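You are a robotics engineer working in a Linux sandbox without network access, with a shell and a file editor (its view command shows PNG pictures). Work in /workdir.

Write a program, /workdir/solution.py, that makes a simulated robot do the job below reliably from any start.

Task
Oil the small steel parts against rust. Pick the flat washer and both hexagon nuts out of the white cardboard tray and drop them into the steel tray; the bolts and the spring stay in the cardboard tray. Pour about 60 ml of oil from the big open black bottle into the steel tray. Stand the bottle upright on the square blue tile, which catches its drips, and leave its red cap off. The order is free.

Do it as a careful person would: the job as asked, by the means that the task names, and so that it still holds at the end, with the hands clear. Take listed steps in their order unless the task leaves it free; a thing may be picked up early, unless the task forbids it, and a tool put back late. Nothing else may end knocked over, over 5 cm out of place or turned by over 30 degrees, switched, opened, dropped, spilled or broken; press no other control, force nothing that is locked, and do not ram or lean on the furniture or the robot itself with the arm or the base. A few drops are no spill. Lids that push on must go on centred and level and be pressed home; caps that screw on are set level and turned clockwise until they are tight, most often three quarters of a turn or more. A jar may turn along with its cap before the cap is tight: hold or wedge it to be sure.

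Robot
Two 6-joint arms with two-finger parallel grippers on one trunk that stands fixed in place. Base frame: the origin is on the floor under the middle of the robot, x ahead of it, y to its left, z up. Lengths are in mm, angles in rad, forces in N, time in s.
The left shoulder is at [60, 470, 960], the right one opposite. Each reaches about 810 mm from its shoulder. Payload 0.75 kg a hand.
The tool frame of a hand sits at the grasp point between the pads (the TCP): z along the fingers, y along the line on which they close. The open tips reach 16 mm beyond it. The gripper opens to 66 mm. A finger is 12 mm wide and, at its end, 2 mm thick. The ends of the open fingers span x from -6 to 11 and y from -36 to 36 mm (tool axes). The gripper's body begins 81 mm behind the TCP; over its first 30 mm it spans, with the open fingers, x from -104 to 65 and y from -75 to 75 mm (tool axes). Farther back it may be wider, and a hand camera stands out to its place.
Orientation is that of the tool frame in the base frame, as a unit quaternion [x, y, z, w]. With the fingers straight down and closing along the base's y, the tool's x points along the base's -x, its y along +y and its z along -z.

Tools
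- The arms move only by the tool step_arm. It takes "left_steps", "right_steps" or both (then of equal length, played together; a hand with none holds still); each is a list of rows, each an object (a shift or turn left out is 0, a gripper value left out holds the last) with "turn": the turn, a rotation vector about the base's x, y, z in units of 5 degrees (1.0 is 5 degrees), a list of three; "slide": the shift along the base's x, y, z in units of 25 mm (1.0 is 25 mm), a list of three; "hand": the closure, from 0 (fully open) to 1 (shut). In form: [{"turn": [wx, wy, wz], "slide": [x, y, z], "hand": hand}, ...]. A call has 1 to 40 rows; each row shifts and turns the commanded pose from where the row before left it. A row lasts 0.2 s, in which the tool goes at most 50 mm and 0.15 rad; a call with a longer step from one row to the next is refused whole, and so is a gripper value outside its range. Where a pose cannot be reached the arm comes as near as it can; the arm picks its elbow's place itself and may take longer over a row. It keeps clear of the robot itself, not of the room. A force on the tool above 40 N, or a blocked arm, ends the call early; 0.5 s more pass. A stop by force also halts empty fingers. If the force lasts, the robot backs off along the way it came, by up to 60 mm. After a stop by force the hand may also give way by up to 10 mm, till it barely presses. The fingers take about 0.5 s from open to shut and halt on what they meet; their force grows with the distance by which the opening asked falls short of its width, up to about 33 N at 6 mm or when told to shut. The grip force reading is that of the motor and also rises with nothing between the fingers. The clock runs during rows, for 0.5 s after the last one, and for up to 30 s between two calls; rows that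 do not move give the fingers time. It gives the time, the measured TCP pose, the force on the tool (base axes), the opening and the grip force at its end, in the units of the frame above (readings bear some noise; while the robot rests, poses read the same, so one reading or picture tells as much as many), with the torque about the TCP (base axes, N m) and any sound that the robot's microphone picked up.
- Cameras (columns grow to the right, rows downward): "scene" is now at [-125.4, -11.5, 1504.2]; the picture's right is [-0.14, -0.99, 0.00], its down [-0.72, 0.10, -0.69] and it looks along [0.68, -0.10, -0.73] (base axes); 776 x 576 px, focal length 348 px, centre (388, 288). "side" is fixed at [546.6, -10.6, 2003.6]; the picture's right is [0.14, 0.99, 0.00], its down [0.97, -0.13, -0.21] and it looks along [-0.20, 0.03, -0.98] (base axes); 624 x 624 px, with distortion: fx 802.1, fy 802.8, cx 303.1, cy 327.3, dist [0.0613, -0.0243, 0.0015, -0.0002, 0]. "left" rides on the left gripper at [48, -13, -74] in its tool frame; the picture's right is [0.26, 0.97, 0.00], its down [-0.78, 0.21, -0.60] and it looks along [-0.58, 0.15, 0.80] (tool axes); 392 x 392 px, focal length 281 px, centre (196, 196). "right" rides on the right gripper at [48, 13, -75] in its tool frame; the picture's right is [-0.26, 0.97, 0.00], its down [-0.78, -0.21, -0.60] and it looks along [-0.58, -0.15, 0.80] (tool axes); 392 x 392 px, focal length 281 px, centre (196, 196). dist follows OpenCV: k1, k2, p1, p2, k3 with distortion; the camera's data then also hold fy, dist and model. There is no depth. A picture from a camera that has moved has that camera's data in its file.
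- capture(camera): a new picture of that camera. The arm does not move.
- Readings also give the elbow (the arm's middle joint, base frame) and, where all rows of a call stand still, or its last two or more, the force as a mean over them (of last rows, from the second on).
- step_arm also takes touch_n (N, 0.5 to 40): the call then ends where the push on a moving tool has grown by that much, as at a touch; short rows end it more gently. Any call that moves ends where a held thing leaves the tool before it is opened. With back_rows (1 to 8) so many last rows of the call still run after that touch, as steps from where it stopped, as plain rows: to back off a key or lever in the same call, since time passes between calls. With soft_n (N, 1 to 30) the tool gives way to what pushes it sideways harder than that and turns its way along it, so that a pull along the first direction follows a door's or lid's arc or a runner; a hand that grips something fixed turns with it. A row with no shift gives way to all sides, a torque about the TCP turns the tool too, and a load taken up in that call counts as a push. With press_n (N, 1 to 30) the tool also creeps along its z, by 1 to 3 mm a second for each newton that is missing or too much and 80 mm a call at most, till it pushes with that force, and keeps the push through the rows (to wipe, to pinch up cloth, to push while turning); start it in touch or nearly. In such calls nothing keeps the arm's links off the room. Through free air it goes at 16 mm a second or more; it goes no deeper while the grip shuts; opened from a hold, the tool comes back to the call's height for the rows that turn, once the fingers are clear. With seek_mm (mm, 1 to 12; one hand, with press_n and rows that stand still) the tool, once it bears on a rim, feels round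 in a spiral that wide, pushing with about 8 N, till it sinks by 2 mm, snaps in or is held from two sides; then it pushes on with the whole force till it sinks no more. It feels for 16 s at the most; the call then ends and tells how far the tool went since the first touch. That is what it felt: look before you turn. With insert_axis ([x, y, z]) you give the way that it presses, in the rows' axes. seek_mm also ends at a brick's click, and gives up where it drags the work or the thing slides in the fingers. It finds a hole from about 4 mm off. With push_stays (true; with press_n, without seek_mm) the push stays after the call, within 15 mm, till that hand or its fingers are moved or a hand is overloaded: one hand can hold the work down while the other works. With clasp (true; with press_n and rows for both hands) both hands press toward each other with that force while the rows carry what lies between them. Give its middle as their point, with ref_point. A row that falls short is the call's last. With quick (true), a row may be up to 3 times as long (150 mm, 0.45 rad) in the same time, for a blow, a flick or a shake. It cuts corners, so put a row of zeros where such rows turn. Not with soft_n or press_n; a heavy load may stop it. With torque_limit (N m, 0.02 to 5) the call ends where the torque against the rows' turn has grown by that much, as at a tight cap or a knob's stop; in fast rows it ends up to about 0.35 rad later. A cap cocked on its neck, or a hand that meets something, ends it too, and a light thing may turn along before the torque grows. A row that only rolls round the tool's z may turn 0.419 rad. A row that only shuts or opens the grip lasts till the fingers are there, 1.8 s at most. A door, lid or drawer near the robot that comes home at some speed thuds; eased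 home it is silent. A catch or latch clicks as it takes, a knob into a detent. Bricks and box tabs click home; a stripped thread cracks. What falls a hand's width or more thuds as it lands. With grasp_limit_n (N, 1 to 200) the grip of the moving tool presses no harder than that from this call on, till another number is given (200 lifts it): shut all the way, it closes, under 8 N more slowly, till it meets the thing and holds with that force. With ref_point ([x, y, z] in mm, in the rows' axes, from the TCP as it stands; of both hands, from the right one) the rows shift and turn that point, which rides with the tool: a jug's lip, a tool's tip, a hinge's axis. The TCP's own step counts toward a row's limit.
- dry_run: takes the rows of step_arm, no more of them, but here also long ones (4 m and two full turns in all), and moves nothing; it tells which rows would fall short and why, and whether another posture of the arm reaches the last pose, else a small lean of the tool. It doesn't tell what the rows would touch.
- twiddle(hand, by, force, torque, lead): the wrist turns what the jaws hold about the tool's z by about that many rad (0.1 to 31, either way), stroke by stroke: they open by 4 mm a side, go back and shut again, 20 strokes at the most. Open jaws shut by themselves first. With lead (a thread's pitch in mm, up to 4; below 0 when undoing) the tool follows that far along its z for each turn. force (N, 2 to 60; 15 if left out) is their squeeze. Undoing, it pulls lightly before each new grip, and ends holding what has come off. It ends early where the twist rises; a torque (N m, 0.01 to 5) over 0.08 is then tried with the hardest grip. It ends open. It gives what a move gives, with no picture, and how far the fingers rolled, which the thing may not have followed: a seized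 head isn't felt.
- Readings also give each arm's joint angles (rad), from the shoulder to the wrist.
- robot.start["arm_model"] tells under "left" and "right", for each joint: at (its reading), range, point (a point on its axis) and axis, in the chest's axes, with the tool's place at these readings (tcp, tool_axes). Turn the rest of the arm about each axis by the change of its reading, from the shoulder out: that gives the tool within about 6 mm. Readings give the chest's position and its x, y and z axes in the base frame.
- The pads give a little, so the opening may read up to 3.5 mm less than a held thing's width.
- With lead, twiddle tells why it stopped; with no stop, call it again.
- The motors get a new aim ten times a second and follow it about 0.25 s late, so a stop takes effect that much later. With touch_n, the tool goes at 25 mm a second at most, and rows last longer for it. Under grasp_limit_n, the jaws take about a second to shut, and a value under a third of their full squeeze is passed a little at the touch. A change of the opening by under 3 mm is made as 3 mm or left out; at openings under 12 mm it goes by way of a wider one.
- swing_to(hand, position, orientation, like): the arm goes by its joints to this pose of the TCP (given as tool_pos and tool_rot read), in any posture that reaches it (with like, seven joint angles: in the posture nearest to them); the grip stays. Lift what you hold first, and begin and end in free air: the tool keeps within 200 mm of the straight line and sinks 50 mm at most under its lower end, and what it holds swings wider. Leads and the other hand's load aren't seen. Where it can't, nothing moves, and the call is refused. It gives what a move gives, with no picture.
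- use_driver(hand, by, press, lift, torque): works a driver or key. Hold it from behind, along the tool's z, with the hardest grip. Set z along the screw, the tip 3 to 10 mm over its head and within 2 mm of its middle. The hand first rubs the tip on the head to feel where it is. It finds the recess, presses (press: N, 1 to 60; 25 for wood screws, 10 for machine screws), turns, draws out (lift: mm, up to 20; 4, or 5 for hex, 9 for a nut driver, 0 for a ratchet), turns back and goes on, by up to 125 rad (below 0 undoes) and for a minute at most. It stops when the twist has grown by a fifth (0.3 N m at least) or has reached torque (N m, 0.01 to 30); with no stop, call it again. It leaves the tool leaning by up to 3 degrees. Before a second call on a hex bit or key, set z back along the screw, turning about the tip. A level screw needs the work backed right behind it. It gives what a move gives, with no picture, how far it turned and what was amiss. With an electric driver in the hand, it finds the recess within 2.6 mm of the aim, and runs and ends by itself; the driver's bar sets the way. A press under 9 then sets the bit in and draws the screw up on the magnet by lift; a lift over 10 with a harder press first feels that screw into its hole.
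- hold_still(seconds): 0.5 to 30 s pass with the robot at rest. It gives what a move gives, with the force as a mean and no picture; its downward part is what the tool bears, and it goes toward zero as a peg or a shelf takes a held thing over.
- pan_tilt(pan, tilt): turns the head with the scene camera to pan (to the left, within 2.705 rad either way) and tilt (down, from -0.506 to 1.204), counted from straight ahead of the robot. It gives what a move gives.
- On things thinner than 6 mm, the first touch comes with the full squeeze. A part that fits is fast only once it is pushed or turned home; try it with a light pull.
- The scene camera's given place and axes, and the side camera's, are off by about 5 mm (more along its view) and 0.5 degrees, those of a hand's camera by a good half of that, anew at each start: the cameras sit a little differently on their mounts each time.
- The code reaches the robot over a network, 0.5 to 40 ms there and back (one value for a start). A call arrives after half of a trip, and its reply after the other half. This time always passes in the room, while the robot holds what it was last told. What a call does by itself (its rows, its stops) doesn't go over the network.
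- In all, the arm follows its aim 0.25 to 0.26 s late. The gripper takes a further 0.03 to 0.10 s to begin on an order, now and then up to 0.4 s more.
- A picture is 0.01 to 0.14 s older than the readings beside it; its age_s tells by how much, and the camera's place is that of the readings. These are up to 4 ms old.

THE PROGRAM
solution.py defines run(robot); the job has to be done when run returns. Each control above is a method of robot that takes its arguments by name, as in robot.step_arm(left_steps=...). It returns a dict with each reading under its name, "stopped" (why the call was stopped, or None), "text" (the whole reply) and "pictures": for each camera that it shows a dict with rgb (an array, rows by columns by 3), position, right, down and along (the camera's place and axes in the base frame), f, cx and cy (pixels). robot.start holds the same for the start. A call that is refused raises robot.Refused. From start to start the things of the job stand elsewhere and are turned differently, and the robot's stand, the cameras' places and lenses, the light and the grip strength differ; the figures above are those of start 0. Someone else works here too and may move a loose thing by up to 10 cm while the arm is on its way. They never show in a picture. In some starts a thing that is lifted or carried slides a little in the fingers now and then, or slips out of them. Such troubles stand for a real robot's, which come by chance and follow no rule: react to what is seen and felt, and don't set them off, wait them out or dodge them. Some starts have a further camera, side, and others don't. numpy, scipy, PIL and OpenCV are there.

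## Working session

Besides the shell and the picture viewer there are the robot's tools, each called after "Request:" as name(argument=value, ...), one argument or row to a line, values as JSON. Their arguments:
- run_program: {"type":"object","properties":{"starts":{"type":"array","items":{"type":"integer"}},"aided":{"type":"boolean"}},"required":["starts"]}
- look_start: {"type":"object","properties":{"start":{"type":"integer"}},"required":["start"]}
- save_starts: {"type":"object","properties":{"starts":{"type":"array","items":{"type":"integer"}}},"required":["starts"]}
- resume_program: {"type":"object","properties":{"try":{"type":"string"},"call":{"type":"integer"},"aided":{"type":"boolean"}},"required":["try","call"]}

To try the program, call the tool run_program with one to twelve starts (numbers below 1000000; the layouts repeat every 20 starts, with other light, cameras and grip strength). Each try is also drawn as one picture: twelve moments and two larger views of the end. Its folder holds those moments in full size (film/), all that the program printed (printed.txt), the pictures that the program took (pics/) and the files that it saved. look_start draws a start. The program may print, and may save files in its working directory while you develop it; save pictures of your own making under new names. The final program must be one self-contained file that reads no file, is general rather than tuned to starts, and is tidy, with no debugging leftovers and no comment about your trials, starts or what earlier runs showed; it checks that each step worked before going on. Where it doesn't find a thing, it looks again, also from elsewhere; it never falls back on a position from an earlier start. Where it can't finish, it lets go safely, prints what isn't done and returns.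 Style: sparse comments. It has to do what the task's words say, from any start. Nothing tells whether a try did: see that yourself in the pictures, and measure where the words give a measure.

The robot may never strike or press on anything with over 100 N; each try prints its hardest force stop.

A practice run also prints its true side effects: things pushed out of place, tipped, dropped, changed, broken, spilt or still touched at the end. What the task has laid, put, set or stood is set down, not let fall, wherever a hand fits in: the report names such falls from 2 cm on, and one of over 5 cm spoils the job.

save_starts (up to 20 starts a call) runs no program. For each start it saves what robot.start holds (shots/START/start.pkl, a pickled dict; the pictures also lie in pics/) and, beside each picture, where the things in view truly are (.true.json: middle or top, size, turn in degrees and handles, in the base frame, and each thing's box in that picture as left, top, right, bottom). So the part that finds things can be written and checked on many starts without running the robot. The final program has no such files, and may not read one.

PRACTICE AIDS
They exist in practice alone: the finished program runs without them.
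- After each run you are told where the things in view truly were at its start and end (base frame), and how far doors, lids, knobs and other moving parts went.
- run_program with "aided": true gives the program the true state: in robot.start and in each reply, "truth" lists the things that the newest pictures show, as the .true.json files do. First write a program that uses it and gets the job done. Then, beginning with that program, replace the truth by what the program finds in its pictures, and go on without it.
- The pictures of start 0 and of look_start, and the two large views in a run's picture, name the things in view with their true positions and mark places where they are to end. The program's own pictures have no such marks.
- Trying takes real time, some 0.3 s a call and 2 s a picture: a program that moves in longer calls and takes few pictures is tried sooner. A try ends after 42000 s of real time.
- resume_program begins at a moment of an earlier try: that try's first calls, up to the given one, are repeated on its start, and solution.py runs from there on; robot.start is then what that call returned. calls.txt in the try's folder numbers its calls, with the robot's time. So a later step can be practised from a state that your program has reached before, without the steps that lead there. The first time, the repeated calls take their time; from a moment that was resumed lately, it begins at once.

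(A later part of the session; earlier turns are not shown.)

```bash
cd /workdir && sed -n 920,1320p /tmp/clean.py
```

```text
        if there < 1.1 * here:
            thing.place[:] = near
        if max(here, there) < 0.6 * SURE[thing.name]:
            thing.place[:] = old
            raise Trouble(f"the {thing.name} is not to be seen")
        return np.linalg.norm((thing.place - old)[:2]) > 10 or abs(wrap(thing.place[2] - old[2], thing.period)) > 0.25

    # ------------------------------------------------------------ nuts and washer

    def parts_in_card(self, aside):
        """Looks into both halves of the cardboard tray; returns score, foot, yaw, kind and view of each part."""
        views, found = [], []
        for along in -45, 45:
            at = self.card.at + along * heading(self.card.place[2] % np.pi)
            views.append(self.look(at + [-35, 0, 240] + aside, at + [-10, 0, 0]))
        for part in NUT, WASHER:
            hits = [(*hit, part, view) for view in views for hit in spot(part, view, self.card, (100, 55), FLOOR)]
            for hit in sorted(hits, key=lambda hit: -hit[0]):
                if all(np.linalg.norm(hit[1] - other[1]) > 6 for other in found):
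                    found.append(hit)
        return found

    def parts_in_steel(self, aside, least):
        """What looks like a part in the steel tray: its kind and its place in the tray's frame."""
        view = self.look(self.steel.at + [-110, 20, 260] + aside, self.steel.at + [-60, 0, PAN_FLOOR], (205, 225, 245, 265))
        return [(part, self.steel.own(at)) for part in (NUT, WASHER)
                for _, at, _ in spot(part, view, self.steel, (124, 73), PAN_FLOOR, least)]

    def pinch(self, at, yaw, part, free, sure):
        """Picks the part up; returns whether it is between the fingers. Unless its place is sure, it must show from close by."""
        arm = self.left
        for cost, offset, R, opening in pinches(arm, part, at, yaw, self.card, self.steel, free)[:300]:
            above = arm.posture(at + offset - 125 * R[:, 2], R) if cost < 4.5 else None
            if above is not None and arm.joints_for(at + offset, R, above) is not None:
                break
        else:
            return False

        def short(distance):
            return at + offset - distance * R[:, 2], R

        arm.follow(arm.swing(above), hand=opening - 7 * (part is WASHER))
        arm.follow(arm.line(*short(36), 15), rest=1)
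        seen = [hit[1] for hit in spot(part, self.shot(arm), self.card, (100, 55), FLOOR) if np.linalg.norm(hit[1] - at) < 5]
        seen += [at] * sure
        if seen:
            at = seen[0]
            limit = arm.sink(short, (30, 24, 19, 15), 25)[1] + 4
            height = arm.sink(short, (11, 8, 5), limit)[0]
            if part is WASHER and height < 7:
                # Its neighbours would wedge the fingers up off the floor: nudge them aside.
                arm.grip(opening + 7)
                arm.grip(opening)
                height = arm.sink(short, (3, 1.5, 0, -1, -2, -3), limit)[0]
            elif height < 7:
                height = arm.sink(short, (2.5, 0), limit)[0]
            if height < 0.55 * part.height:
                arm.grip(0, grasp_limit_n=14)
                if not part.fits(arm.width):
                    arm.grip(opening)
        arm.follow(arm.line(*short(40), 6))
        arm.follow(arm.line(*short(125), 20))
        return bool(seen) and part.fits(arm.width)

    def drop(self, part, place):
        """Lets the held part go a little above that place on the steel tray's floor."""
        arm = self.left
        at = self.steel.world([*place, 0])
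        R = frame(0.3 * unit((at - arm.shoulder) * [1, 1, 0]) - UP, arm.pose()[1][:, 0])
        above = at - R @ TIP + 120 * UP
        arm.follow(arm.line(above, R, 20))
        if part.fits(arm.width):
            arm.follow(arm.line(above - 56 * UP, R, 12), rest=1)
        arm.grip(2 * part.outer + 10)
        arm.follow(arm.line(above, R))

    def hover(self):
        """Brings the left hand high over the cardboard tray, from where it swings clear of its neighbours."""
        self.look(self.card.at + [-40, 60, 330], self.card.at)

    def move_parts(self):
        asides, tried = [(0, 0, 0), (-40, 20, -10), (20, -25, 0), (-20, -30, -20)], []
        places = itertools.cycle([(-86, 32), (-84, 0), (-50, 8), (-42, -30), (-14, -10), (8, -36)])
        self.hover()
        strangers = [at for _, at in self.parts_in_steel(asides[0], 0.35)]
        while asides and len(tried) < 14:
            found = self.parts_in_card(asides[0])
            tries = [sum(np.linalg.norm(hit[1] - at) < 4 for at in tried) for hit in found]
            if found and min(tries) < 4:
                score, at, yaw, part, view = found[np.argmin(tries)]
                tried.append(at)
                low = [(at, part)] + [(hit[1], WASHER) for hit in found if hit[3] is WASHER]
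                if self.pinch(at, yaw, part, clutter(view, self.card, low), bool(min(tries) and score > 0.6)):
                    self.drop(part, next(places))
                continue
            there = [part for part, at in self.parts_in_steel(asides.pop(0), 0.55)
                     if all(np.linalg.norm((at - other)[:2]) > 10 for other in strangers)]
            self.hover()
            self.park(self.left)
            if there.count(NUT) >= 2 and WASHER in there:
                return
            head = self.head()
            for tray in self.card, self.steel:
                self.moved(tray, [head])
            self.hover()
        raise Trouble("not all three show in the steel tray")

    # ------------------------------------------------------------ bottle

    def sight_bottle(self):
        """Measures the places of bottle and tile."""
        arm, bottle = self.right, self.bottle
        for _ in range(4):
            way = bearing(bottle.at - arm.shoulder)
            postures = [arm.posture(*arm.looking(bottle.at + yawed(way) @ offset, bottle.at + 120 * UP, way + np.radians(facing)))
                        for *offset, facing in BOTTLE_SIGHTS]
            postures = sorted((q for q in postures if q is not None), key=lambda q: q[2] < 0.95)
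            views = [self.shot_from(arm, q) for q in postures[:2]]
            views.insert(0, self.head())
            moved = self.moved(bottle, views)
            self.moved(self.tile, views)
            apart = np.linalg.norm((bottle.place - self.tile.place)[:2])
            foot, bottle.foot = bottle.foot, BENCH + 8 * (apart < 75)
            if not moved and foot == bottle.foot:
                return
        raise Trouble("the bottle does not stay in one place")

    def take(self, grasp, facing, stops, width):
        """Grips the bottle, looking at it again at each of the stops on the way in; returns whether it is held."""
        arm, bottle = self.right, self.bottle
        yaw = bottle.place[2]

        def short(distance):
            p, R = grasp(bottle.at, facing)
            return p - distance * R[:, 2], R

        p, R = short(stops[0])
        above = arm.posture(np.r_[p[:2], CLEAR], R)
        if above is None:
            raise Trouble("the bottle is out of reach")
        arm.follow(arm.swing(above), hand=66)
        if self.moved(bottle, [self.head()]):
            return False
        for distance in stops:
            arm.follow(arm.line(*short(distance), 20), rest=1)
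            views = [self.head(), self.shot(arm)]
            if self.moved(bottle, views):
                break
            search(bottle, views, bottle.place.copy(), 4, 0.5, [yaw], self.things)
        else:
            if arm.sink(short, [d for d in (110, 98, 88, 76, 62, 48, 34, 20, 10, 4, 0) if d < stops[-1]], 30)[0] < 3:
                arm.grip(0)
                for up in 2, 4:
                    if grasp is by_neck and arm.width > width + 0.7:
                        # The fingertips are on the flare under the neck, off which they would snap.
                        arm.grip(46)
                        arm.creep(*grasp(bottle.at + up * UP, facing))
                        arm.grip(0)
                if -5 < arm.width - width < 7:
                    p, R = arm.pose()
                    attitude = frame(UP - R[2, 1] * R[:, 1], heading(yaw) if grasp is by_neck else R[:, 2])
                    self.hold = R.T @ (bottle.at - p) * [1, 0, 1], R.T @ attitude
                    arm.load = 3.0
                    return True
        self.let_go()
        return False

    def let_go(self):
        arm = self.right
        self.hold, arm.load = None, 0.0
        arm.grip(66)
        p, R = arm.pose()
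        back = arm.line(p - 115 * R[:, 2], R, 12)
        p = arm.pose(back[-1])[0]
        arm.follow(back + arm.line(np.r_[p[:2], max(p[2], CLEAR)], R, q=back[-1]))

    def holding(self, foot, attitude):
        """The right hand's pose with the held bottle's foot there."""
        R = attitude @ self.hold[1].T
        return foot - R @ self.hold[0], R

    def held(self):
        """Foot and attitude of the held bottle."""
        p, R = self.right.pose()
        return p + R @ self.hold[0], R @ self.hold[1]

    def carry(self, poses, step=12):
        arm = self.right
        for pose in poses:
            arm.follow(arm.line(*self.holding(*pose), step))
            self.check_grip()

    def check_grip(self):
        if self.right.width < 20:
            self.bottle.place[:2] = self.held()[0][:2]
            self.let_go()
            raise Slip("the bottle slipped out of the fingers")

    def slid(self, view):
        """Measures where the bottle sits in the fingers and keeps that; returns how far it has slid."""
        (p, R), before, by_its_body = self.right.pose(), self.held(), self.right.width > 45
        views = [view] if by_its_body else [view, self.shot(self.right)]
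        foot, attitude, contrast = seat(self.bottle, views, *before, p + R @ TIP, R[:, 1], by_its_body)
        way = max(np.linalg.norm(foot - before[0] + z * (attitude - before[1])[:, 2]) for z in (0, 170))
        if way < 10 or contrast < 0.11 + 0.08 * by_its_body:
            return 0
        self.hold = R.T @ (foot - p), R.T @ attitude
        return way

    def set_down(self, yaw):
        """Stands the bottle, which hangs over the tile, on its middle."""
        def above(height):
            return self.tile.at + (8 + height) * UP, yawed(yaw)

        for _ in range(3):
            with contextlib.suppress(Blocked):
                self.carry([above(18)], 8)
            head = self.head()
            slid = self.slid(head)
            *self.bottle.place[:2], self.bottle.foot = self.held()[0]
            self.bottle.place[2] = yaw
            if not self.moved(self.tile, [head]) and not slid:
                break
        self.lower(*above(0), 13)

    def lower(self, foot, attitude, height):
        """Lowers the bottle from that height over its place until it is borne, and lets go."""
        heights = [*np.arange(height, 6, -3), *np.arange(4.5, -9, -1.5), *range(-9, -100, -3)]
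        self.right.sink(lambda up: self.holding(foot + up * UP, attitude), heights, 25)
        self.bottle.foot, self.bottle.place[:2] = foot[2], self.held()[0][:2]
        self.let_go()

    def ready_yaw(self):
        """The bottle's yaw on the tile that suits the wrist for a grip from the side."""
        return bearing(self.tile.at - self.right.shoulder) - 0.26

    def lane(self):
        """The bottle's way to the tile, by the strip of bench beside the steel tray."""
        start, goal, (x, y, _) = self.bottle.at, self.tile.at, self.steel.at
        stops = [start]
        if start[0] > x - 60 > goal[0]:
            stops += [[start[0] - 30, np.clip(start[1], y - 270, y - 190), 0], [x - 95, np.clip(goal[1], y - 270, y - 190), 0]]
        return np.array([[stop[0], stop[1], BENCH + 38] for stop in stops + [goal]])

    def shift_bottle(self):
        """Carries the bottle by its neck, low over the bench, onto the tile."""
        arm, start = self.right, self.bottle.place[2]

        def reaches(foot, facing):
            p, R = by_neck(foot, facing)
            points = p + 30 * UP, np.r_[(p - 135 * R[:, 2])[:2], CLEAR + 10]
            return all(arm.posture(point, R) is not None for point in points)

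        here, there = (bearing(thing.at - arm.shoulder) for thing in (self.bottle, self.tile))
        for spin, share in itertools.product(wrap(self.ready_yaw() - start, np.pi) * np.array([1, 0.5, 0]), (0.4, 0.25, 0.55, 0.1)):
            facing = here + share * (there - spin - here)
            if reaches(self.bottle.at, facing) and reaches(self.tile.at, facing + spin):
                break
        if self.take(by_neck, facing, (125, 50), 2 * NECK):
            stops = self.lane()
            for stop, yaw in zip(stops, [start] * (len(stops) - 1) + [start + spin]):
                self.carry([(stop, yawed(yaw))], 10)
                self.slid(self.head())
            self.set_down(start + spin)

    def on_tile(self):
        """Whether the bottle's whole foot stands on the tile."""
        self.sight_bottle()
        return np.abs(self.tile.own(self.bottle.world(rounded(55, 25, 14, 0)))[:, :2]).max() < 72

    def onto_tile(self, turned=False):
        for _ in range(7):
            if self.on_tile() and not (turned and abs(wrap(self.bottle.place[2] - self.ready_yaw(), np.pi)) > 0.2):
                return
            with contextlib.suppress(Slip):
                self.shift_bottle()
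        raise Trouble("the bottle could not be brought onto the tile")

    # ------------------------------------------------------------ pouring

    def spout(self):
        return self.steel.world([-80, -44, 0])

    def tipped(self, tilt):
        """Foot and attitude of the held bottle at that tilt (degrees), on its way from the tile to over the steel tray, clear of the rim."""
        share = np.clip(tilt / 68, 0, 1)
        yaw = share * (bearing(self.spout() - self.right.shoulder) - 0.17) + (1 - share) * self.ready_yaw()
        attitude = turn(-np.radians(tilt) * heading(yaw)) @ yawed(yaw)
        hand = (np.array(list(itertools.product((-104, 65), (-75, 75), (-81, -111)))) - self.hold[0]) @ self.hold[1]
        lowest = (np.vstack([hand, *self.bottle.parts]) @ attitude[2]).min()
        lip = share * self.spout() + (1 - share) * (self.tile.at + attitude @ [0, NECK, 0])
        return np.r_[(lip - attitude @ [0, NECK, LIP])[:2], BENCH + 104 - lowest], attitude

    def watch(self):
        return self.look(self.steel.at + [-120, 120, 300], self.steel.at + [-10, 15, PAN_FLOOR], (160, 175, 145, 190))

    def trickle(self, gauge):
        """Tips the bottle on, keeping the stream thin, until enough has run."""
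        arm, tilt, times, amounts = self.right, 70, [], []
        while tilt < 125:
            arm.creep(*self.holding(*self.tipped(tilt)))
            self.check_grip()
            self.poured += gauge.rise(self.shot(self.left))
            times, amounts = times[-3:] + [arm.reply["clock"]], amounts[-3:] + [self.poured]
            rate = np.polyfit(times, amounts, 1)[0] if len(times) > 2 else 0
            if self.poured + 0.7 * max(rate, 0) > OIL:
                return
            tilt += np.clip((90 - tilt) / 8, 0.35, 2) if gauge.amount < 1 else np.clip(0.07 * (3 - rate), -0.6, 0.25)

    def lift_bottle(self):
        """Takes the bottle by its body and holds it over the tile, with a new grip if it slides on the way up."""
        for _ in range(5):
            self.onto_tile(turned=True)
            if self.take(by_body, self.ready_yaw() + wrap(self.bottle.place[2] - self.ready_yaw(), np.pi), (125,), 55):
                with contextlib.suppress(Slip):
                    self.carry([(self.held()[0] + 30 * UP, self.held()[1]), self.tipped(0)])
                    if self.slid(self.head()) < 15:
                        return
                    self.set_down(self.ready_yaw())
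        raise Trouble("the bottle could not be held")

    def aim_bottle(self):
        """Brings the bottle's mouth over the steel tray and checks both; returns a view of the dry tray."""
        self.carry([self.tipped(tilt) for tilt in (17, 34, 48, 60)])
        for _ in range(4):
            self.carry([self.tipped(68)])
            foot, attitude = self.held()
            view = self.look(foot + 120 * attitude[:, 2] + [-100, 150, 230], foot + 170 * attitude[:, 2], (240, 260, 280))
            view.mask(hand_blocks(self.right), self.right.pose(), 4)
            slid, view = self.slid(view), self.watch()
            if not self.moved(self.steel, [self.head(), view]) and not slid:
                return self.shot(self.left)
        raise Trouble("the bottle could not be aimed")

    def pour(self):
        if self.poured < 3:
            self.park(self.left)
            head = self.head()
            self.hover()
            self.moved(self.steel, [head, self.watch()])
            self.lift_bottle()
            self.trickle(Gauge(self.aim_bottle(), self.steel))
            self.carry([self.tipped(self.tilt() - 10)], 8)
            self.robot.hold_still(seconds=4)          # for the last drops
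            self.put_back()
        if abs(self.poured - OIL) > 10:
            raise Trouble(f"the steel tray holds about {self.poured:.0f} ml")

    def tilt(self):
        return np.degrees(np.arccos(min(self.held()[1][2, 2], 1)))

    def put_back(self):
        """Rights the bottle, which is held from the side, and stands it on the tile."""
        self.carry([self.tipped(t) for t in (100, 80, 68, 60, 48, 34, 17) if t < self.tilt()] + [self.tipped(0)])
        self.slid(self.head())
        self.set_down(self.ready_yaw())

    def withdraw(self):
        """Stands the bottle down if it is held, and takes both hands away from the bench."""
        with contextlib.suppress(Trouble, self.robot.Refused):
            if self.hold and self.right.width > 45:
                self.put_back()
        with contextlib.suppress(Trouble, self.robot.Refused):
            if self.hold and self.tilt() < 12:
                foot, attitude = self.held()
                self.lower(np.r_[foot[:2], BENCH], attitude, foot[2] - BENCH)
        for arm in [self.left] + [self.right] * (not self.hold):
            p, R = arm.pose()
            with contextlib.suppress(Trouble, self.robot.Refused):
                if p[2] < BENCH + 130:
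                    arm.follow(arm.line(p - 120 * R[:, 2], R, 10))
            with contextlib.suppress(Trouble, self.robot.Refused):
                self.park(arm)

    def attempt(self, step):
        """Tries a step twice at the most; returns why it failed, or None."""
        for _ in range(2):
            try:
                return step()
            except (Trouble, self.robot.Refused) as trouble:
                reason = str(trouble)
                self.withdraw()
        return reason


def run(robot):
    bench = Bench(robot)
    lost = bench.attempt(bench.survey)
    for name, step in (("washer and nuts into the steel tray", bench.move_parts), (f"pouring {OIL} ml of oil", bench.pour),
                       ("bottle onto the tile", bench.onto_tile)):
        reason = lost or bench.attempt(step)
        if reason:
            print(f"Not done: {name} ({reason})")
    bench.withdraw()
```

```bash
cd /workdir && ls runs | tail -8; for d in runs/022_*; do echo == $d; grep -v '^tilt\|^ *[0-9]' $d/out.txt | cut -c1-200 | head -40; done
```

```text
021_start16
021_start19
021_start4
021_start7
022_start11
022_start14
022_start2
022_start3
== runs/022_start11
met [0.94, 0.97, 1.0, 1.0, 1.0, 1.0, 1.0, 0.96, 1.0, 1.0, 1.0]
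left [ 0.3  0.2  0.3 -3.5  1.4 -4.1] [-0.5 -0.2 -1.3] [-0.1  0.   0. ] [ 47.8 -11.  -72.7]
right [ 2.8  0.8 -1.2 -4.1 -2.2 -3.4] [-0.6  0.2  2.9] [ 0.2 -0.  -0. ] [ 45.3  11.5 -73.9]
[-1.6 -3.6 -2.6] [-0.6  0.6  0.6] [array([ 329.1, -175.3,   -1.3]), array([329.2,  87.3, -82.8]), array([488.6,  90.7,   1.3]), array([501.4, -71.6, -20. ])]
TRUE start bottle-tile [174. 100. 107.] yaw 159.0 tilt 0 | est [172.3 103.7] 160.0
pinch nut [296.8  57.  914. ] 0.42 -175.0 [ -8.7  -0.8 -99.6] 21.3
hover    t=89.9 l p=[307.2  53.9 969.2] err=[ 0.3 -4.   1.8] [ 0.3 -0.1 -0.5] F=[ 2.4 -3.   6.7] S=8.5 w=21.8 q=[1.0, 0.49, 1.18, 0.14, 1.49, 1.15] 
seen [array([-0.1,  0.5,  0. ])]
d30      t=91.1 l p=[305.3  56.2 955.1] err=[-1.  -2.1 -6.4] [ 0.7  0.3 -0.1] F=[  7.  -12.6   4.6] S=15.0 w=21.8 q=[1.0, 0.49, 1.22, 0.14, 1.45, 1.15] 
d24      t=92.0 l p=[306.   58.3 948.9] err=[ 0.3  0.1 -6.6] [0.5 0.6 0.1] F=[ 11.1 -18.9   3.2] S=20.2 w=21.8 q=[0.99, 0.49, 1.24, 0.14, 1.43, 1.15] 
d19      t=92.9 l p=[306.1  58.7 946.6] err=[ 0.8  0.5 -3.9] [0.5 0.4 0.2] F=[ 14.1 -20.6   2.8] S=22.8 w=21.8 q=[0.99, 0.48, 1.25, 0.14, 1.42, 1.15] 
d15      t=93.8 l p=[305.9  59.4 943.4] err=[ 0.9  1.2 -3.1] [0.1 0.2 0.1] F=[ 13.8 -20.8   1.5] S=21.7 w=21.8 q=[0.99, 0.48, 1.27, 0.14, 1.4, 1.15] 
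d11      t=94.7 l p=[305.1  60.2 941.9] err=[ 0.4  2.  -0.6] [-0.2 -0.1 -0.1] F=[ 14.4 -20.    2. ] S=22.2 w=21.8 q=[0.99, 0.47, 1.29, 0.14, 1.38, 1.14] 
d8       t=95.6 l p=[304.3  59.3 941.2] err=[-0.1  1.1  1.7] [-0.3 -0.2 -0.1] F=[ 11.5 -15.2   3.1] S=18.4 w=21.8 q=[1.0, 0.47, 1.29, 0.14, 1.38, 1.14] 
d8       t=96.6 l p=[303.5  59.8 940.5] err=[-0.9  1.7  1. ] [-0.1 -0.2 -0.2] F=[-5.  10.8 -5.2] S=-14.2 w=21.8 q=[1.0, 0.47, 1.3, 0.14, 1.38, 1.15] 
d5       t=97.5 l p=[304.   57.9 943.7] err=[-0.1 -0.2  7.1] [-0.4 -0.2 -0.2] F=[-12.2  18.4  -4.3] S=-22.0 w=21.8 q=[1.0, 0.47, 1.28, 0.14, 1.38, 1.14] 
d5       t=98.4 l p=[304.3  56.4 943.8] err=[ 0.2 -1.7  7.2] [-1.  -0.4  0.2] F=[ 1.4 -2.3  5.5] S=7.4 w=21.8 q=[1.0, 0.47, 1.29, 0.14, 1.37, 1.15] 
d5       t=99.3 l p=[304.   57.8 939.2] err=[-0.1 -0.3  2.7] [-0.2 -0.2  0.2] F=[ 3.  -3.7  6. ] S=9.2 w=21.8 q=[1.0, 0.48, 1.29, 0.14, 1.37, 1.15] 
lifted   t=102.6 l p=[ 313.1   59.1 1056.9] err=[-1.4  0.1  0.8] [-0.3  0.   0.2] F=[-15.   22.1 -12.1] S=-23.4 w=21.8 q=[0.98, 0.49, 0.87, 0.14, 1.78, 1.17] 
[(np.float32(0.87), 'nut', array([296.8,  57. , 914. ])), (np.float32(0.83), 'nut', array([311.2, 166.1, 914. ])), (np.float32(0.86), 'washer', array([318.6, 135.8, 914. ]))]
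pinch nut [296.8  57.  914. ] 0.44 -170.0 [ -8.6  -1.5 -99.6] 23.4
hover    t=117.4 l p=[309.3  58.2 966.9] err=[ 2.5 -0.5 -0.5] [ 0.2 -0.2 -0.2] F=[ 4.3 -4.7  6.9] S=10.5 w=23.0 q=[0.99, 0.47, 1.21, 0.14, 1.46, 1.23] 
seen [array([-0.1,  0.5,  0. ])]
d30      t=118.5 l p=[306.5  59.3 956.3] err=[ 0.3  0.2 -5.2] [ 0.3 -0.1 -0.1] F=[  7.8 -11.3   5.3] S=15.3 w=23.0 q=[0.99, 0.47, 1.25, 0.14, 1.43, 1.23] 
d24      t=119.5 l p=[305.4  59.2 953.6] err=[-0.2  0.2 -1.9] [ 0.3 -0.1 -0.2] F=[  7.2 -11.    4.6] S=14.2 w=23.0 q=[1.0, 0.47, 1.26, 0.14, 1.42, 1.23] 
d19      t=120.4 l p=[304.4  58.  950.3] err=[-0.9 -1.  -0.1] [-0.2  0.2 -0.1] F=[ 4.5 -7.1  4.3] S=11.1 w=23.0 q=[0.99, 0.47, 1.27, 0.15, 1.4, 1.23] 
d15      t=121.3 l p=[304.4  57.9 947.5] err=[-0.5 -1.   1. ] [-0.3  0.3  0. ] F=[ 5.2 -5.4  6.4] S=11.5 w=23.0 q=[0.99, 0.47, 1.28, 0.15, 1.39, 1.23] 
d11      t=122.2 l p=[303.7  57.9 945. ] err=[-0.8 -1.   2.5] [-0.2 -0.  -0. ] F=[ 2.8 -3.3  5.9] S=8.3 w=23.0 q=[1.0, 0.47, 1.28, 0.15, 1.38, 1.23] 
d11      t=123.1 l p=[303.4  58.2 942.7] err=[-1.1 -0.6  0.2] [-0.1  0.1  0.1] F=[ 2.3 -4.2  7.1] S=9.9 w=23.0 q=[1.0, 0.47, 1.29, 0.15, 1.38, 1.23] 
d8       t=124.1 l p=[303.1  58.6 939.6] err=[-1.2 -0.2  0.1] [0.  0.1 0. ] F=[ 4.2 -4.6  6.9] S=11.0 w=23.0 q=[1.0, 0.47, 1.3, 0.15, 1.37, 1.23] 
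d5       t=125.0 l p=[303.6  57.8 936.6] err=[-0.4 -0.9  0.1] [-0.1  0.   0.1] F=[ 0.7 -0.8  6.4] S=6.2 w=23.0 q=[1.0, 0.48, 1.3, 0.15, 1.36, 1.23] 
d2.5     t=125.9 l p=[303.7  57.8 934.4] err=[-0.1 -0.9  0.4] [-0.1  0.   0.1] F=[ 3.5 -3.8  7.1] S=10.6 w=23.0 q=[1.0, 0.48, 1.3, 0.15, 1.36, 1.23] 
d0       t=126.8 l p=[303.6  57.7 931.8] err=[ 0.  -1.   0.2] [-0.3 -0.1 -0. ] F=[  9.6 -15.1  11.5] S=26.0 w=22.6 q=[1.0, 0.48, 1.31, 0.15, 1.34, 1.23] 
grip     t=128.1 l p=[303.4  58.3 930.2] err=[-0.2 -0.4 -1.3] [-0.2 -0.2  0. ] F=[ 5.4 -6.1 10.8] S=17.4 w=17.9 q=[1.0, 0.48, 1.32, 0.14, 1.34, 1.23] 
lifted   t=131.6 l p=[ 313.4   61.1 1058. ] err=[-0.9  0.6  1.9] [-0.4  0.1  0.4] F=[-15.4  20.8 -13. ] S=-24.1 w=17.9 q=[0.98, 0.48, 0.89, 0.15, 1.77, 1.25] 
drop     t=135.0 l p=[400.5 123.6 994. ] err=[-1.6 -1.3  4.1] [-0.7  0.  -0.3] F=[ 1.9 -2.7  6.7] S=7.8 w=17.9 q=[0.78, 0.24, 1.49, 0.08, 1.07, 1.07] 
[(np.float32(0.84), 'nut', array([311.2, 166.6, 914. ])), (np.float32(0.86), 'washer', array([318.5, 136.3, 914. ]))]
pinch nut [311.2 166.6 914. ] 0.87 90.0 [  0.   17.4 -98.5] 23.3
hover    t=150.8 l p=[312.6 155.7 964.8] err=[ 1.5  1.6 -2.1] [-0.1 -0.6 -0.2] F=[ 1.6 -3.2  6.9] S=8.9 w=23.0 q=[0.94, 0.27, 1.54, -0.05, 1.44, -0.54] 
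seen [array([-0.4, -0.6,  0. ])]
== runs/022_start14
met [1.0, 1.0, 1.0, 1.0, 1.0, 1.0, 0.99, 1.0, 0.99, 1.0, 1.0]
left [ 1.2  0.6 -0.4 -3.4  1.9 -0.1] [-0.4 -0.1 -0.9] [-0.2 -0.   0. ] [ 49.7 -11.3 -74.5]
right [ 0.6 -0.2  0.2 -1.3  1.6 -1.6] [-1.   0.1  0.5] [ 0.3  0.1 -0. ] [ 50.6  10.  -75.2]
[-1.9 -1.3 -6.7] [-0.2  0.4 -0.1] [array([ 340.2, -262.5,  -10.5]), array([323.4,  81.5, -84. ]), array([483. ,  81.8,   0. ]), array([ 569.8, -182.5,   13.2])]
TRUE start bottle-tile [228.  79. 107.] yaw 13.0 tilt 0 | est [229.5  80. ] 13.2
pinch nut [290.3  51.9 914. ] 0.46 -175.0 [ -8.7  -0.8 -99.6] 23.2
hover    t=88.7 l p=[301.3  52.9 967.6] err=[0.9 0.1 0.2] [ 0.4  0.  -0.5] F=[ 3.2 -4.7  6.6] S=9.3 w=23.0 q=[0.99, 0.47, 1.21, 0.14, 1.47, 1.09] 
seen [array([-0.1,  0.5,  0. ])]
d30      t=89.9 l p=[300.4  51.9 960.3] err=[ 0.6 -1.3 -1.1] [ 0.3 -0.1 -0.3] F=[ 5.8 -8.   5.5] S=11.9 w=23.0 q=[1.0, 0.47, 1.23, 0.14, 1.45, 1.09] 
d24      t=90.8 l p=[298.5  53.3 952.2] err=[-0.8  0.1 -3.3] [ 0.3  0.1 -0.1] F=[ 10.  -15.    4.2] S=17.6 w=23.0 q=[1.0, 0.47, 1.26, 0.14, 1.42, 1.09] 
d19      t=91.8 l p=[298.   53.5 947.9] err=[-0.8  0.3 -2.6] [ 0.3  0.2 -0.1] F=[ 5.5 -7.8  1. ] S=8.1 w=23.0 q=[1.0, 0.47, 1.27, 0.14, 1.41, 1.09] 
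d15      t=92.7 l p=[298.9  52.3 947.9] err=[ 0.4 -0.8  1.4] [ 0.1 -0.1 -0.1] F=[  8.2 -11.3   3.8] S=14.0 w=23.0 q=[1.0, 0.47, 1.27, 0.14, 1.4, 1.09] 
d11      t=93.7 l p=[297.4  53.  941.6] err=[-0.7 -0.1 -0.9] [-0.1  0.3  0.1] F=[  9.9 -14.8   3.6] S=17.5 w=23.0 q=[1.0, 0.47, 1.29, 0.15, 1.38, 1.09] 
d8       t=94.6 l p=[297.6  52.8 940.2] err=[-0.3 -0.3  0.7] [-0.3  0.   0.2] F=[  6.6 -10.3   4.2] S=13.3 w=23.0 q=[1.0, 0.47, 1.3, 0.14, 1.37, 1.09] 
d5       t=95.5 l p=[298.6  52.7 938.4] err=[ 0.9 -0.3  1.9] [-0.3 -0.2  0.2] F=[ 4.  -4.   5.8] S=9.1 w=23.0 q=[1.0, 0.47, 1.3, 0.14, 1.36, 1.09] 
d5       t=96.5 l p=[298.4  52.6 937.8] err=[ 0.7 -0.5  1.2] [-0.3 -0.4  0.1] F=[ 1.8 -1.7  4.3] S=5.7 w=22.8 q=[1.0, 0.47, 1.3, 0.14, 1.36, 1.09] 
d2.5     t=97.4 l p=[297.   53.2 933.8] err=[-0.5  0.2 -0.2] [-0.2 -0.1  0.1] F=[-1.8  1.8  4.7] S=2.9 w=22.8 q=[1.0, 0.47, 1.31, 0.14, 1.35, 1.09] 
d0       t=98.4 l p=[296.9  53.5 932.5] err=[-0.4  0.5  0.9] [0.  0.1 0.1] F=[ 3.3 -3.9  7.4] S=10.4 w=22.8 q=[1.0, 0.48, 1.31, 0.14, 1.35, 1.09] 
grip     t=99.7 l p=[296.5  53.8 930.9] err=[-0.7  0.9 -0.6] [0.  0.3 0.2] F=[ 3.7 -5.9  8.3] S=13.3 w=18.0 q=[1.0, 0.48, 1.32, 0.15, 1.35, 1.09] 
lifted   t=103.2 l p=[ 306.9   54.  1060.2] err=[-1.2  0.1  4.1] [-0.5  0.1  0.5] F=[-14.2  20.3 -11.6] S=-21.6 w=18.0 q=[0.98, 0.49, 0.87, 0.15, 1.78, 1.12] 
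[(np.float32(0.83), 'nut', array([311.8,  48.6, 914. ])), (np.float32(0.82), 'nut', array([309.1, 160.4, 914. ])), (np.float32(0.88), 'washer', array([316.3, 130. , 914. ]))]
pinch nut [311.8  48.6 914. ] 0.11 175.0 [ 17.3  -1.5 -98.5] 23.1
hover    t=153.3 l p=[307.2  51.3 968.5] err=[0.8 2.2 0.3] [ 0.1  0.  -0.1] F=[ 1.2 -3.7  7.1] S=8.8 w=23.1 q=[1.08, 0.39, 1.35, -0.09, 1.28, 1.04] 
seen [array([-0.5,  0.4,  0. ])]
d30      t=154.5 l p=[307.1  51.  961.1] err=[ 0.3  1.6 -1.2] [ 0.1  0.1 -0.2] F=[ 2.2 -2.8  7.7] S=9.0 w=23.1 q=[1.08, 0.39, 1.36, -0.09, 1.26, 1.04] 
d24      t=155.4 l p=[308.8  50.4 955.6] err=[ 0.9  1.1 -0.8] [ 0.4 -0.1  0.3] F=[ 0.4 -0.7  5.7] S=5.0 w=23.1 q=[1.08, 0.4, 1.37, -0.1, 1.25, 1.05] 
d19      t=156.4 l p=[308.   48.6 950.9] err=[-0.8 -0.7 -0.6] [-0.2  0.1  0.1] F=[-2.2  2.8  1.9] S=-0.2 w=23.1 q=[1.08, 0.4, 1.38, -0.09, 1.23, 1.05] 
d15      t=157.3 l p=[309.8  49.4 948.3] err=[0.4 0.2 0.7] [-0.2  0.2  0.2] F=[ 1.3 -3.3  6.3] S=7.7 w=23.1 q=[1.07, 0.41, 1.38, -0.09, 1.22, 1.05] 
d11      t=158.2 l p=[310.1  49.7 944.3] err=[-0.   0.5  0.7] [ 0.1  0.1 -0.1] F=[ 2.3 -2.9  7.4] S=9.1 w=23.1 q=[1.07, 0.41, 1.39, -0.09, 1.21, 1.04] 
d8       t=159.2 l p=[310.6  48.4 940.2] err=[ 0.  -0.7 -0.5] [-0.  -0.  -0.2] F=[ 1.9 -3.8  6.3] S=8.5 w=23.1 q=[1.07, 0.42, 1.39, -0.09, 1.2, 1.05] 
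d5       t=160.1 l p=[310.7  48.5 938.2] err=[-0.4 -0.5  0.6] [-0.1  0.  -0.3] F=[ 2.1 -3.4  6.8] S=8.8 w=23.1 q=[1.07, 0.42, 1.4, -0.09, 1.19, 1.04] 
d2.5     t=161.1 l p=[311.1  49.8 935.3] err=[-0.5  0.8  0.1] [ 0.  -0.   0.1] F=[ 2.2 -2.7  5.6] S=7.1 w=23.1 q=[1.07, 0.42, 1.41, -0.1, 1.19, 1.05] 
d0       t=162.0 l p=[311.4  49.1 932.3] err=[-0.6  0.1 -0.4] [ 0.2 -0.1  0.1] F=[0.9 0.4 5.1] S=3.7 w=23.1 q=[1.07, 0.43, 1.41, -0.1, 1.18, 1.06] 
grip     t=163.4 l p=[311.7  48.3 931.7] err=[-0.3 -0.7 -1. ] [-0.2  0.   0.1] F=[-1.1  1.1  5.4] S=3.7 w=17.9 q=[1.07, 0.43, 1.41, -0.09, 1.18, 1.05] 
lifted   t=166.9 l p=[ 290.8   51.4 1055.7] err=[ 0.4  0.6 -0.1] [-0.3 -0.3  0.6] F=[ 1.   0.2 -9.2] S=-7.8 w=17.9 q=[1.11, 0.34, 1.13, -0.09, 1.54, 1.05] 
drop     t=170.6 l p=[397.1 118.7 992.2] err=[-0.2  1.8  2.1] [-0.3 -0.2  0.1] F=[ 1.7 -2.2  7.4] S=8.0 w=17.9 q=[0.78, 0.24, 1.5, 0.07, 1.06, 0.71] 
[(np.float32(0.83), 'nut', array([309.6, 161. , 914. ])), (np.float32(0.87), 'washer', array([316.2, 131. , 914. ]))]
pinch nut [309.6 161.  914. ] 1.02 -125.0 [ 26.5  37.8 -88.7] 22.5
hover    t=185.8 l p=[298.4 144.5 965.1] err=[ 0.7  0.6 -0.5] [ 0.1  0.2 -0.1] F=[  7.5 -18.4   2.2] S=21.7 w=22.1 q=[1.12, 0.32, 1.53, -0.35, 1.51, 2.16] 
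seen [array([-0.9, -0.6,  0. ])]
== runs/022_start2
met [1.0, 0.99, 0.98, 0.98, 1.0, 0.99, 1.0, 1.0, 1.0, 1.0, 0.98]
left [ 0.1  0.2 -0.2  1.8 -1.9 -3.7] [-0.4 -0.1 -1.2] [-0.1 -0.1  0. ] [ 49.8 -12.3 -78. ]
right [ 1.7  0.7 -0.7 -5.7  0.6 -1.7] [-0.9  0.5  1.6] [ 0.5  0.1 -0. ] [ 47.   14.4 -73.7]
[ 2.4 -1.3 -1.1] [ 0.1 -0.3  0.4] [array([ 306.5, -181. ,    3. ]), array([331.9,  76.1, -84.3]), array([491.2,  75.2,  -0.3]), array([ 479.6, -164.4,   41. ])]
TRUE start bottle-tile [173.  17. 107.] yaw 41.0 tilt 0 | est [173.1  16.6] 41.0
pinch nut [298.7  46.6 914. ] 0.48 -175.0 [ -8.7  -0.8 -99.6] 21.1
hover    t=89.8 l p=[310.1  46.1 968.1] err=[ 1.3 -1.4  0.7] [ 0.4 -0.4 -0.3] F=[ 2.7 -2.8  5.9] S=7.7 w=21.2 q=[1.01, 0.52, 1.13, 0.04, 1.56, 1.15] 
seen [array([ 0.5, -0.4,  0. ])]
d30      t=91.0 l p=[308.5  47.  959.9] err=[-0.3 -0.  -1.5] [ 0.4 -0.1 -0.1] F=[ 6.3 -7.3  4.7] S=11.2 w=21.2 q=[1.01, 0.52, 1.16, 0.04, 1.54, 1.15] 
d24      t=91.9 l p=[307.3  45.8 955.1] err=[-0.9 -1.2 -0.4] [-0.1  0.1  0.1] F=[ 5.3 -7.6  6. ] S=12.6 w=21.2 q=[1.01, 0.52, 1.18, 0.05, 1.52, 1.15] 
d19      t=92.8 l p=[306.8  46.4 950.1] err=[-1.  -0.5 -0.4] [-0.   0.1  0.1] F=[ 3.  -6.2  5.1] S=9.6 w=21.2 q=[1.01, 0.51, 1.2, 0.05, 1.5, 1.15] 
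d15      t=93.8 l p=[307.   46.2 946.3] err=[-0.5 -0.7 -0.2] [-0.2  0.1 -0.3] F=[ 2.1 -5.1  4.5] S=8.5 w=21.2 q=[1.01, 0.52, 1.21, 0.05, 1.49, 1.14] 
d11      t=94.7 l p=[306.3  47.  942.5] err=[-0.9  0.1 -0. ] [-0.1  0.2 -0.2] F=[ 3.3 -5.4  5. ] S=9.3 w=21.2 q=[1.01, 0.52, 1.22, 0.05, 1.48, 1.15] 
d8       t=95.6 l p=[306.9  46.8 940.1] err=[ 0.  -0.   0.6] [-0.1 -0.   0.2] F=[ 2.  -0.9  5.6] S=6.0 w=21.2 q=[1.01, 0.52, 1.23, 0.05, 1.47, 1.15] 
d5       t=96.6 l p=[306.7  46.9 936.9] err=[0.1 0.1 0.4] [-0.1 -0.   0.2] F=[0.3 1.4 5.4] S=3.2 w=21.2 q=[1.01, 0.52, 1.24, 0.05, 1.46, 1.15] 
d2.5     t=97.5 l p=[307.2  46.3 934.9] err=[ 0.8 -0.5  0.9] [-0.3 -0.1  0.3] F=[-2.3  5.4  3.4] S=-1.0 w=21.1 q=[1.01, 0.52, 1.24, 0.05, 1.45, 1.15] 
d0       t=98.4 l p=[306.8  46.3 933.3] err=[ 0.6 -0.5  1.7] [-0.   0.1  0.1] F=[ 2.1 -3.4  7.5] S=10.0 w=21.1 q=[1.01, 0.53, 1.24, 0.05, 1.45, 1.15] 
d0       t=99.3 l p=[305.7  46.8 930.7] err=[-0.5  0.  -0.9] [ 0.1  0.3 -0. ] F=[ 2.3 -2.8  6.1] S=8.1 w=21.2 q=[1.01, 0.53, 1.24, 0.05, 1.45, 1.15] 
grip     t=100.7 l p=[306.1  46.7 930. ] err=[-0.1 -0.1 -1.6] [-0.1  0.2 -0. ] F=[  8.9 -11.8  13. ] S=25.2 w=18.0 q=[1.01, 0.53, 1.25, 0.05, 1.44, 1.15] 
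lifted   t=104.2 l p=[ 316.3   48.5 1057. ] err=[-0.8  0.7  0.9] [-0.3  0.3  0.1] F=[-14.2  21.  -11. ] S=-21.5 w=18.0 q=[0.99, 0.55, 0.78, 0.06, 1.88, 1.17] 
[(np.float32(0.82), 'nut', array([318.1, 153.6, 914. ])), (np.float32(0.76), 'nut', array([354.9,  47.3, 914. ])), (np.float32(0.86), 'washer', array([325.1, 123.7, 914. ]))]
pinch nut [318.1 153.6 914. ] 0.84 -125.0 [ 24.2  34.6 -90.6] 22.4
hover    t=153.8 l p=[307.8 138.1 967.2] err=[ 0.4 -0.2  0.9] [ 0.1 -0.4  0.1] F=[  7.1 -17.    1.7] S=19.4 w=22.1 q=[1.11, 0.34, 1.49, -0.42, 1.57, 2.2] 
seen [array([ 0. , -0.5,  0. ])]
d30      t=155.0 l p=[309.2 139.9 960.7] err=[ 0.3  0.  -0.1] [-0.2 -0.3  0.2] F=[  6.4 -13.6   1.1] S=15.8 w=22.1 q=[1.1, 0.34, 1.51, -0.41, 1.54, 2.2] 
d24      t=155.9 l p=[310.8 142.4 956.6] err=[0.5 0.5 1.2] [-0.1 -0.2  0.2] F=[ 4.7 -9.8  3.6] S=14.1 w=22.1 q=[1.1, 0.34, 1.52, -0.42, 1.53, 2.2] 
d19      t=156.8 l p=[311.1 143.2 950.7] err=[-0.4 -0.5 -0.1] [-0.3 -0.2 -0.2] F=[ 1.3 -4.3  2.2] S=7.3 w=22.1 q=[1.1, 0.34, 1.54, -0.42, 1.51, 2.2] 
d15      t=157.8 l p=[313.7 145.9 949.1] err=[1.2 0.8 1.9] [ 0.  -0.   0.1] F=[ 0.5 -2.9  5.9] S=7.6 w=22.1 q=[1.09, 0.34, 1.54, -0.42, 1.51, 2.19] 
d15      t=158.7 l p=[313.4 146.1 947.4] err=[0.9 1.1 0.2] [ 0.1  0.1 -0.2] F=[-0.8  0.4  4.4] S=2.7 w=22.1 q=[1.09, 0.34, 1.55, -0.42, 1.5, 2.19] 
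d11      t=159.6 l p=[313.2 146.6 943. ] err=[-0.2  0.2 -0.6] [-0.   0.1 -0.3] F=[ 0.3 -4.3  5.7] S=8.6 w=22.1 q=[1.09, 0.34, 1.56, -0.42, 1.49, 2.2] 
d8       t=160.6 l p=[313.3 146.7 940.6] err=[-0.9 -0.7 -0.3] [ 0.1  0.  -0. ] F=[-0.2 -2.7  4.9] S=6.9 w=22.1 q=[1.09, 0.35, 1.56, -0.42, 1.48, 2.2] 
d5       t=161.5 l p=[315.2 148.9 937.2] err=[ 0.3  0.3 -1. ] [ 0. -0. -0.] F=[ 2.1 -6.5  5.9] S=12.4 w=22.1 q=[1.08, 0.35, 1.57, -0.42, 1.47, 2.2] 
d2.5     t=162.4 l p=[315.7 148.9 936.5] err=[ 0.2 -0.5  0.6] [ 0.1 -0.2 -0.1] F=[ 3.4 -8.1  6.9] S=15.5 w=22.0 q=[1.08, 0.35, 1.58, -0.42, 1.47, 2.2] 
d0       t=163.3 l p=[316.7 148.9 935.7] err=[ 0.6 -1.4  2. ] [ 0.1 -0.5 -0.3] F=[  3.7 -13.1  11.6] S=25.5 w=22.0 q=[1.08, 0.35, 1.58, -0.43, 1.46, 2.2] 
grip     t=164.7 l p=[316.2 150.1 933.4] err=[ 0.1 -0.2 -0.2] [-0.1 -0.1 -0. ] F=[ 1.  -3.7  4.4] S=7.6 w=17.5 q=[1.08, 0.35, 1.59, -0.42, 1.45, 2.21] 
lifted   t=168.2 l p=[ 285.6  108.4 1047.7] err=[-0.2  1.4  0.8] [ 0.2 -0.1  0.2] F=[-7.5 16.9 -7.9] S=-19.1 w=17.5 q=[1.18, 0.37, 1.16, -0.41, 1.87, 2.15] 
drop     t=172.1 l p=[405.  113.4 989.4] err=[ 0.4 -0.1  0.1] [-0.3  0.2  0.1] F=[ 1.7 -2.4  5.9] S=6.8 w=17.5 q=[0.8, 0.29, 1.45, -0.02, 1.14, 1.68] 
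[(np.float32(0.77), 'nut', array([354.3,  48.7, 914. ])), (np.float32(0.85), 'washer', array([324.5, 124.6, 914. ]))]
pinch nut [354.3  48.7 914. ] 0.34 180.0 [ 46.2  -0.  -88.7] 23.8
hover    t=187.8 l p=[333.3  48.4 965.9] err=[-0.2 -0.3  0.3] [-0.1 -0.1  0. ] F=[-0.2 -2.7  6.2] S=7.2 w=23.2 q=[1.16, 0.38, 1.44, -0.51, 1.2, 1.39] 
== runs/022_start3
met [1.0, 1.0, 1.0, 1.0, 1.0, 1.0, 1.0, 1.0, 1.0, 1.0, 1.0]
left [-0.2  0.1 -0.   0.6  0.7  1.1] [-0.1  0.6 -0.8] [-0.2  0.  -0. ] [ 50.  -14.7 -72.2]
right [ 0.5  0.3 -0.3 -2.   1.5 -2. ] [-0.5  0.6  0.8] [ 0.5  0.1 -0. ] [ 45.8  12.6 -72.2]
[-1.   0.8  9.7] [-0.1  0.3 -0.2] [array([ 342.7, -199.4,  -11.3]), array([327. ,  78.8, -84.1]), array([486.,  79.,   0.]), array([ 507.9, -107.4,  -71.8])]
TRUE start bottle-tile [165.  92. 107.] yaw 108.0 tilt 0 | est [165.2  92. ] 108.2
pinch nut [293.9  49.7 914. ] 0.51 -175.0 [ -8.7  -0.8 -99.6] 23.1
hover    t=87.8 l p=[303.7  51.2 965. ] err=[-0.2  0.6 -2.4] [ 0.4 -0.3 -0.6] F=[ 3.7 -4.2  6.1] S=9.1 w=23.0 q=[1.02, 0.49, 1.19, 0.06, 1.49, 1.07] 
seen [array([0., 0., 0.])]
d30      t=88.9 l p=[301.9  50.2 960.9] err=[-1.5 -0.3 -0.6] [ 0.2  0.1 -0.6] F=[ 2.7 -4.2  5.4] S=8.0 w=23.0 q=[1.02, 0.49, 1.2, 0.07, 1.48, 1.07] 
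d24      t=89.8 l p=[300.9  50.3 954.5] err=[-2.  -0.2 -1. ] [ 0.1  0.1 -0. ] F=[-1.2  3.2  1.9] S=-1.3 w=23.0 q=[1.02, 0.49, 1.22, 0.07, 1.45, 1.07] 
d19      t=90.8 l p=[301.5  49.9 952.1] err=[-0.9 -0.5  1.6] [-0.   0.1 -0. ] F=[-0.3 -1.9  5.6] S=5.4 w=23.0 q=[1.02, 0.5, 1.23, 0.07, 1.44, 1.07] 
d19      t=91.7 l p=[301.4  49.8 951.7] err=[-1.  -0.6  1.2] [-0.   0.2  0.1] F=[ 1.3 -0.6  4.6] S=4.2 w=23.0 q=[1.02, 0.5, 1.22, 0.07, 1.44, 1.07] 
d15      t=92.6 l p=[301.5  49.6 947.2] err=[-0.6 -0.8  0.7] [-0.1 -0.1  0.1] F=[ 1.  -1.4  6.1] S=6.2 w=23.0 q=[1.02, 0.5, 1.24, 0.07, 1.43, 1.07] 
d11      t=93.5 l p=[301.7  49.5 942.4] err=[-0.  -0.9 -0.1] [-0.   0.1  0. ] F=[ 0.6 -2.   4.9] S=5.3 w=23.0 q=[1.02, 0.5, 1.25, 0.07, 1.42, 1.07] 
d8       t=94.4 l p=[302.3  49.3 938.9] err=[ 0.8 -1.1 -0.7] [-0.2 -0.1 -0.2] F=[ 0.6 -1.7  6.3] S=6.6 w=23.0 q=[1.02, 0.51, 1.25, 0.07, 1.4, 1.07] 
d5       t=95.3 l p=[301.7  49.5 935.6] err=[ 0.5 -0.8 -1. ] [-0.1 -0.1 -0.1] F=[-1.1  0.   4.4] S=4.4 w=22.9 q=[1.02, 0.51, 1.26, 0.07, 1.39, 1.07] 
d2.5     t=96.3 l p=[301.4  50.  935.4] err=[ 0.4 -0.3  1.3] [-0.   0.1 -0.1] F=[ 0.3 -3.5  6.8] S=8.8 w=23.0 q=[1.02, 0.51, 1.26, 0.07, 1.4, 1.07] 
d0       t=97.2 l p=[301.4  49.7 933.6] err=[ 0.6 -0.6  2. ] [-0.3 -0.1 -0.1] F=[ 3.3 -7.  11.4] S=16.5 w=22.7 q=[1.02, 0.51, 1.27, 0.07, 1.38, 1.07] 
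grip     t=98.7 l p=[301.7  50.9 929.9] err=[ 0.9  0.6 -1.7] [-0.1  0.1  0. ] F=[  6.3 -11.9  11.3] S=21.9 w=18.0 q=[1.02, 0.51, 1.28, 0.07, 1.38, 1.07] 
lifted   t=102.2 l p=[ 310.8   52.3 1055.9] err=[-0.9  1.1 -0.2] [-0.5  0.3  0. ] F=[-13.1  18.5  -9.8] S=-19.2 w=18.0 q=[1.0, 0.52, 0.84, 0.08, 1.8, 1.08] 
[(np.float32(0.81), 'nut', array([311.7, 158.1, 914. ])), (np.float32(0.76), 'nut', array([350.7,  40. , 914. ])), (np.float32(0.83), 'washer', array([318.4, 127.7, 914. ]))]
pinch nut [311.7 158.1 914. ] 1.04 -125.0 [ 24.2  34.6 -90.6] 22.5
hover    t=152.6 l p=[301.  142.2 965.7] err=[ 1.1  0.9 -0.6] [ 0.6 -0.3  0.1] F=[  6.7 -16.4   1.7] S=18.7 w=23.6 q=[1.12, 0.33, 1.51, -0.4, 1.52, 2.12] 
seen [array([-0.4, -0.5,  0. ])]
d30      t=153.7 l p=[301.5 143.2 959.8] err=[ 0.5  0.3 -1. ] [ 0.1 -0.4 -0.2] F=[  6.8 -16.9   1.2] S=18.9 w=23.6 q=[1.12, 0.32, 1.54, -0.4, 1.49, 2.13] 
d24      t=154.7 l p=[301.9 144.3 956.4] err=[-0.6 -0.6  1. ] [-0.1 -0.1  0.1] F=[  4.8 -14.    2.5] S=16.8 w=23.6 q=[1.12, 0.33, 1.54, -0.39, 1.48, 2.13] 
d19      t=155.6 l p=[305.1 147.1 951.2] err=[1.5 0.4 0.3] [-0.2 -0.1  0.2] F=[ 1.7 -4.9  0.8] S=6.6 w=23.6 q=[1.11, 0.33, 1.56, -0.39, 1.46, 2.13] 
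d15      t=156.5 l p=[305.  148.5 948.4] err=[0.5 0.5 1.2] [-0.1 -0.1 -0. ] F=[ 1.9 -6.2  4.2] S=9.9 w=23.6 q=[1.11, 0.33, 1.57, -0.4, 1.45, 2.13] 
d11      t=157.4 l p=[304.5 149.9 942.6] err=[-1.1  0.5 -1. ] [-0.1  0.1 -0.2] F=[ 1.3 -5.   5.1] S=9.3 w=23.6 q=[1.11, 0.33, 1.59, -0.4, 1.43, 2.13] 
d8       t=158.3 l p=[306.3 151.  942. ] err=[0.1 0.6 1.1] [-0.2 -0.  -0. ] F=[ 0.5 -3.5  5.2] S=7.5 w=23.6 q=[1.1, 0.33, 1.59, -0.4, 1.43, 2.13] 
d5       t=159.3 l p=[307.1 150.7 939.2] err=[ 0.  -0.8  1. ] [ 0.1 -0.  -0.1] F=[ 0.4 -1.7  5.9] S=6.2 w=23.6 q=[1.1, 0.33, 1.59, -0.4, 1.43, 2.13] 
d2.5     t=160.2 l p=[308.4 151.8 937.7] err=[ 0.8 -0.5  1.8] [-0.1 -0.1  0. ] F=[ 2.1 -4.9  7.5] S=12.1 w=23.4 q=[1.1, 0.33, 1.6, -0.4, 1.42, 2.13] 
d2.5     t=161.1 l p=[308.7 152.3 937.3] err=[ 1.1 -0.   1.4] [-0.1 -0.1  0. ] F=[  3.7 -10.   11.4] S=21.7 w=23.2 q=[1.1, 0.33, 1.6, -0.4, 1.42, 2.13] 
d0       t=162.0 l p=[309.1 152.8 936.5] err=[ 0.8 -0.4  2.9] [ 0.1 -0.3 -0.1] F=[ 2.9 -7.1 12.4] S=19.4 w=23.2 q=[1.1, 0.33, 1.6, -0.41, 1.41, 2.13] 
d0       t=162.9 l p=[309.8 153.  935.8] err=[ 1.5 -0.3  2.2] [ 0.1 -0.5 -0.2] F=[ 5.2 -7.6 12.9] S=22.8 w=23.2 q=[1.1, 0.33, 1.61, -0.41, 1.41, 2.13] 
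d0       t=163.8 l p=[309.7 153.  935.8] err=[ 1.4 -0.3  2.2] [ 0.  -0.4 -0.2] F=[ 4.5 -7.4 15.5] S=24.9 w=23.2 q=[1.1, 0.33, 1.61, -0.41, 1.41, 2.13] 
grip     t=165.4 l p=[307.3 153.9 932.5] err=[-0.9  0.7 -1.1] [0.  0.2 0.2] F=[-2.7  6.4  6.3] S=-0.5 w=15.7 q=[1.09, 0.33, 1.61, -0.4, 1.4, 2.14] 
lifted   t=168.8 l p=[ 279.9  111.3 1048.2] err=[2.  1.4 1.3] [ 0.  -0.3  0.1] F=[-6.  16.9 -7.2] S=-17.7 w=15.7 q=[1.19, 0.36, 1.19, -0.39, 1.81, 2.08] 
drop     t=172.7 l p=[400.  116.2 994.9] err=[ 0.7 -0.7  5.6] [-0.4  0.3 -0. ] F=[ 0.4 -1.1  5.4] S=4.8 w=15.7 q=[0.8, 0.27, 1.46, 0.0, 1.1, 1.6] 
[(np.float32(0.75), 'nut', array([350.7,  40. , 914. ])), (np.float32(0.84), 'washer', array([318.4, 127.7, 914. ]))]
```

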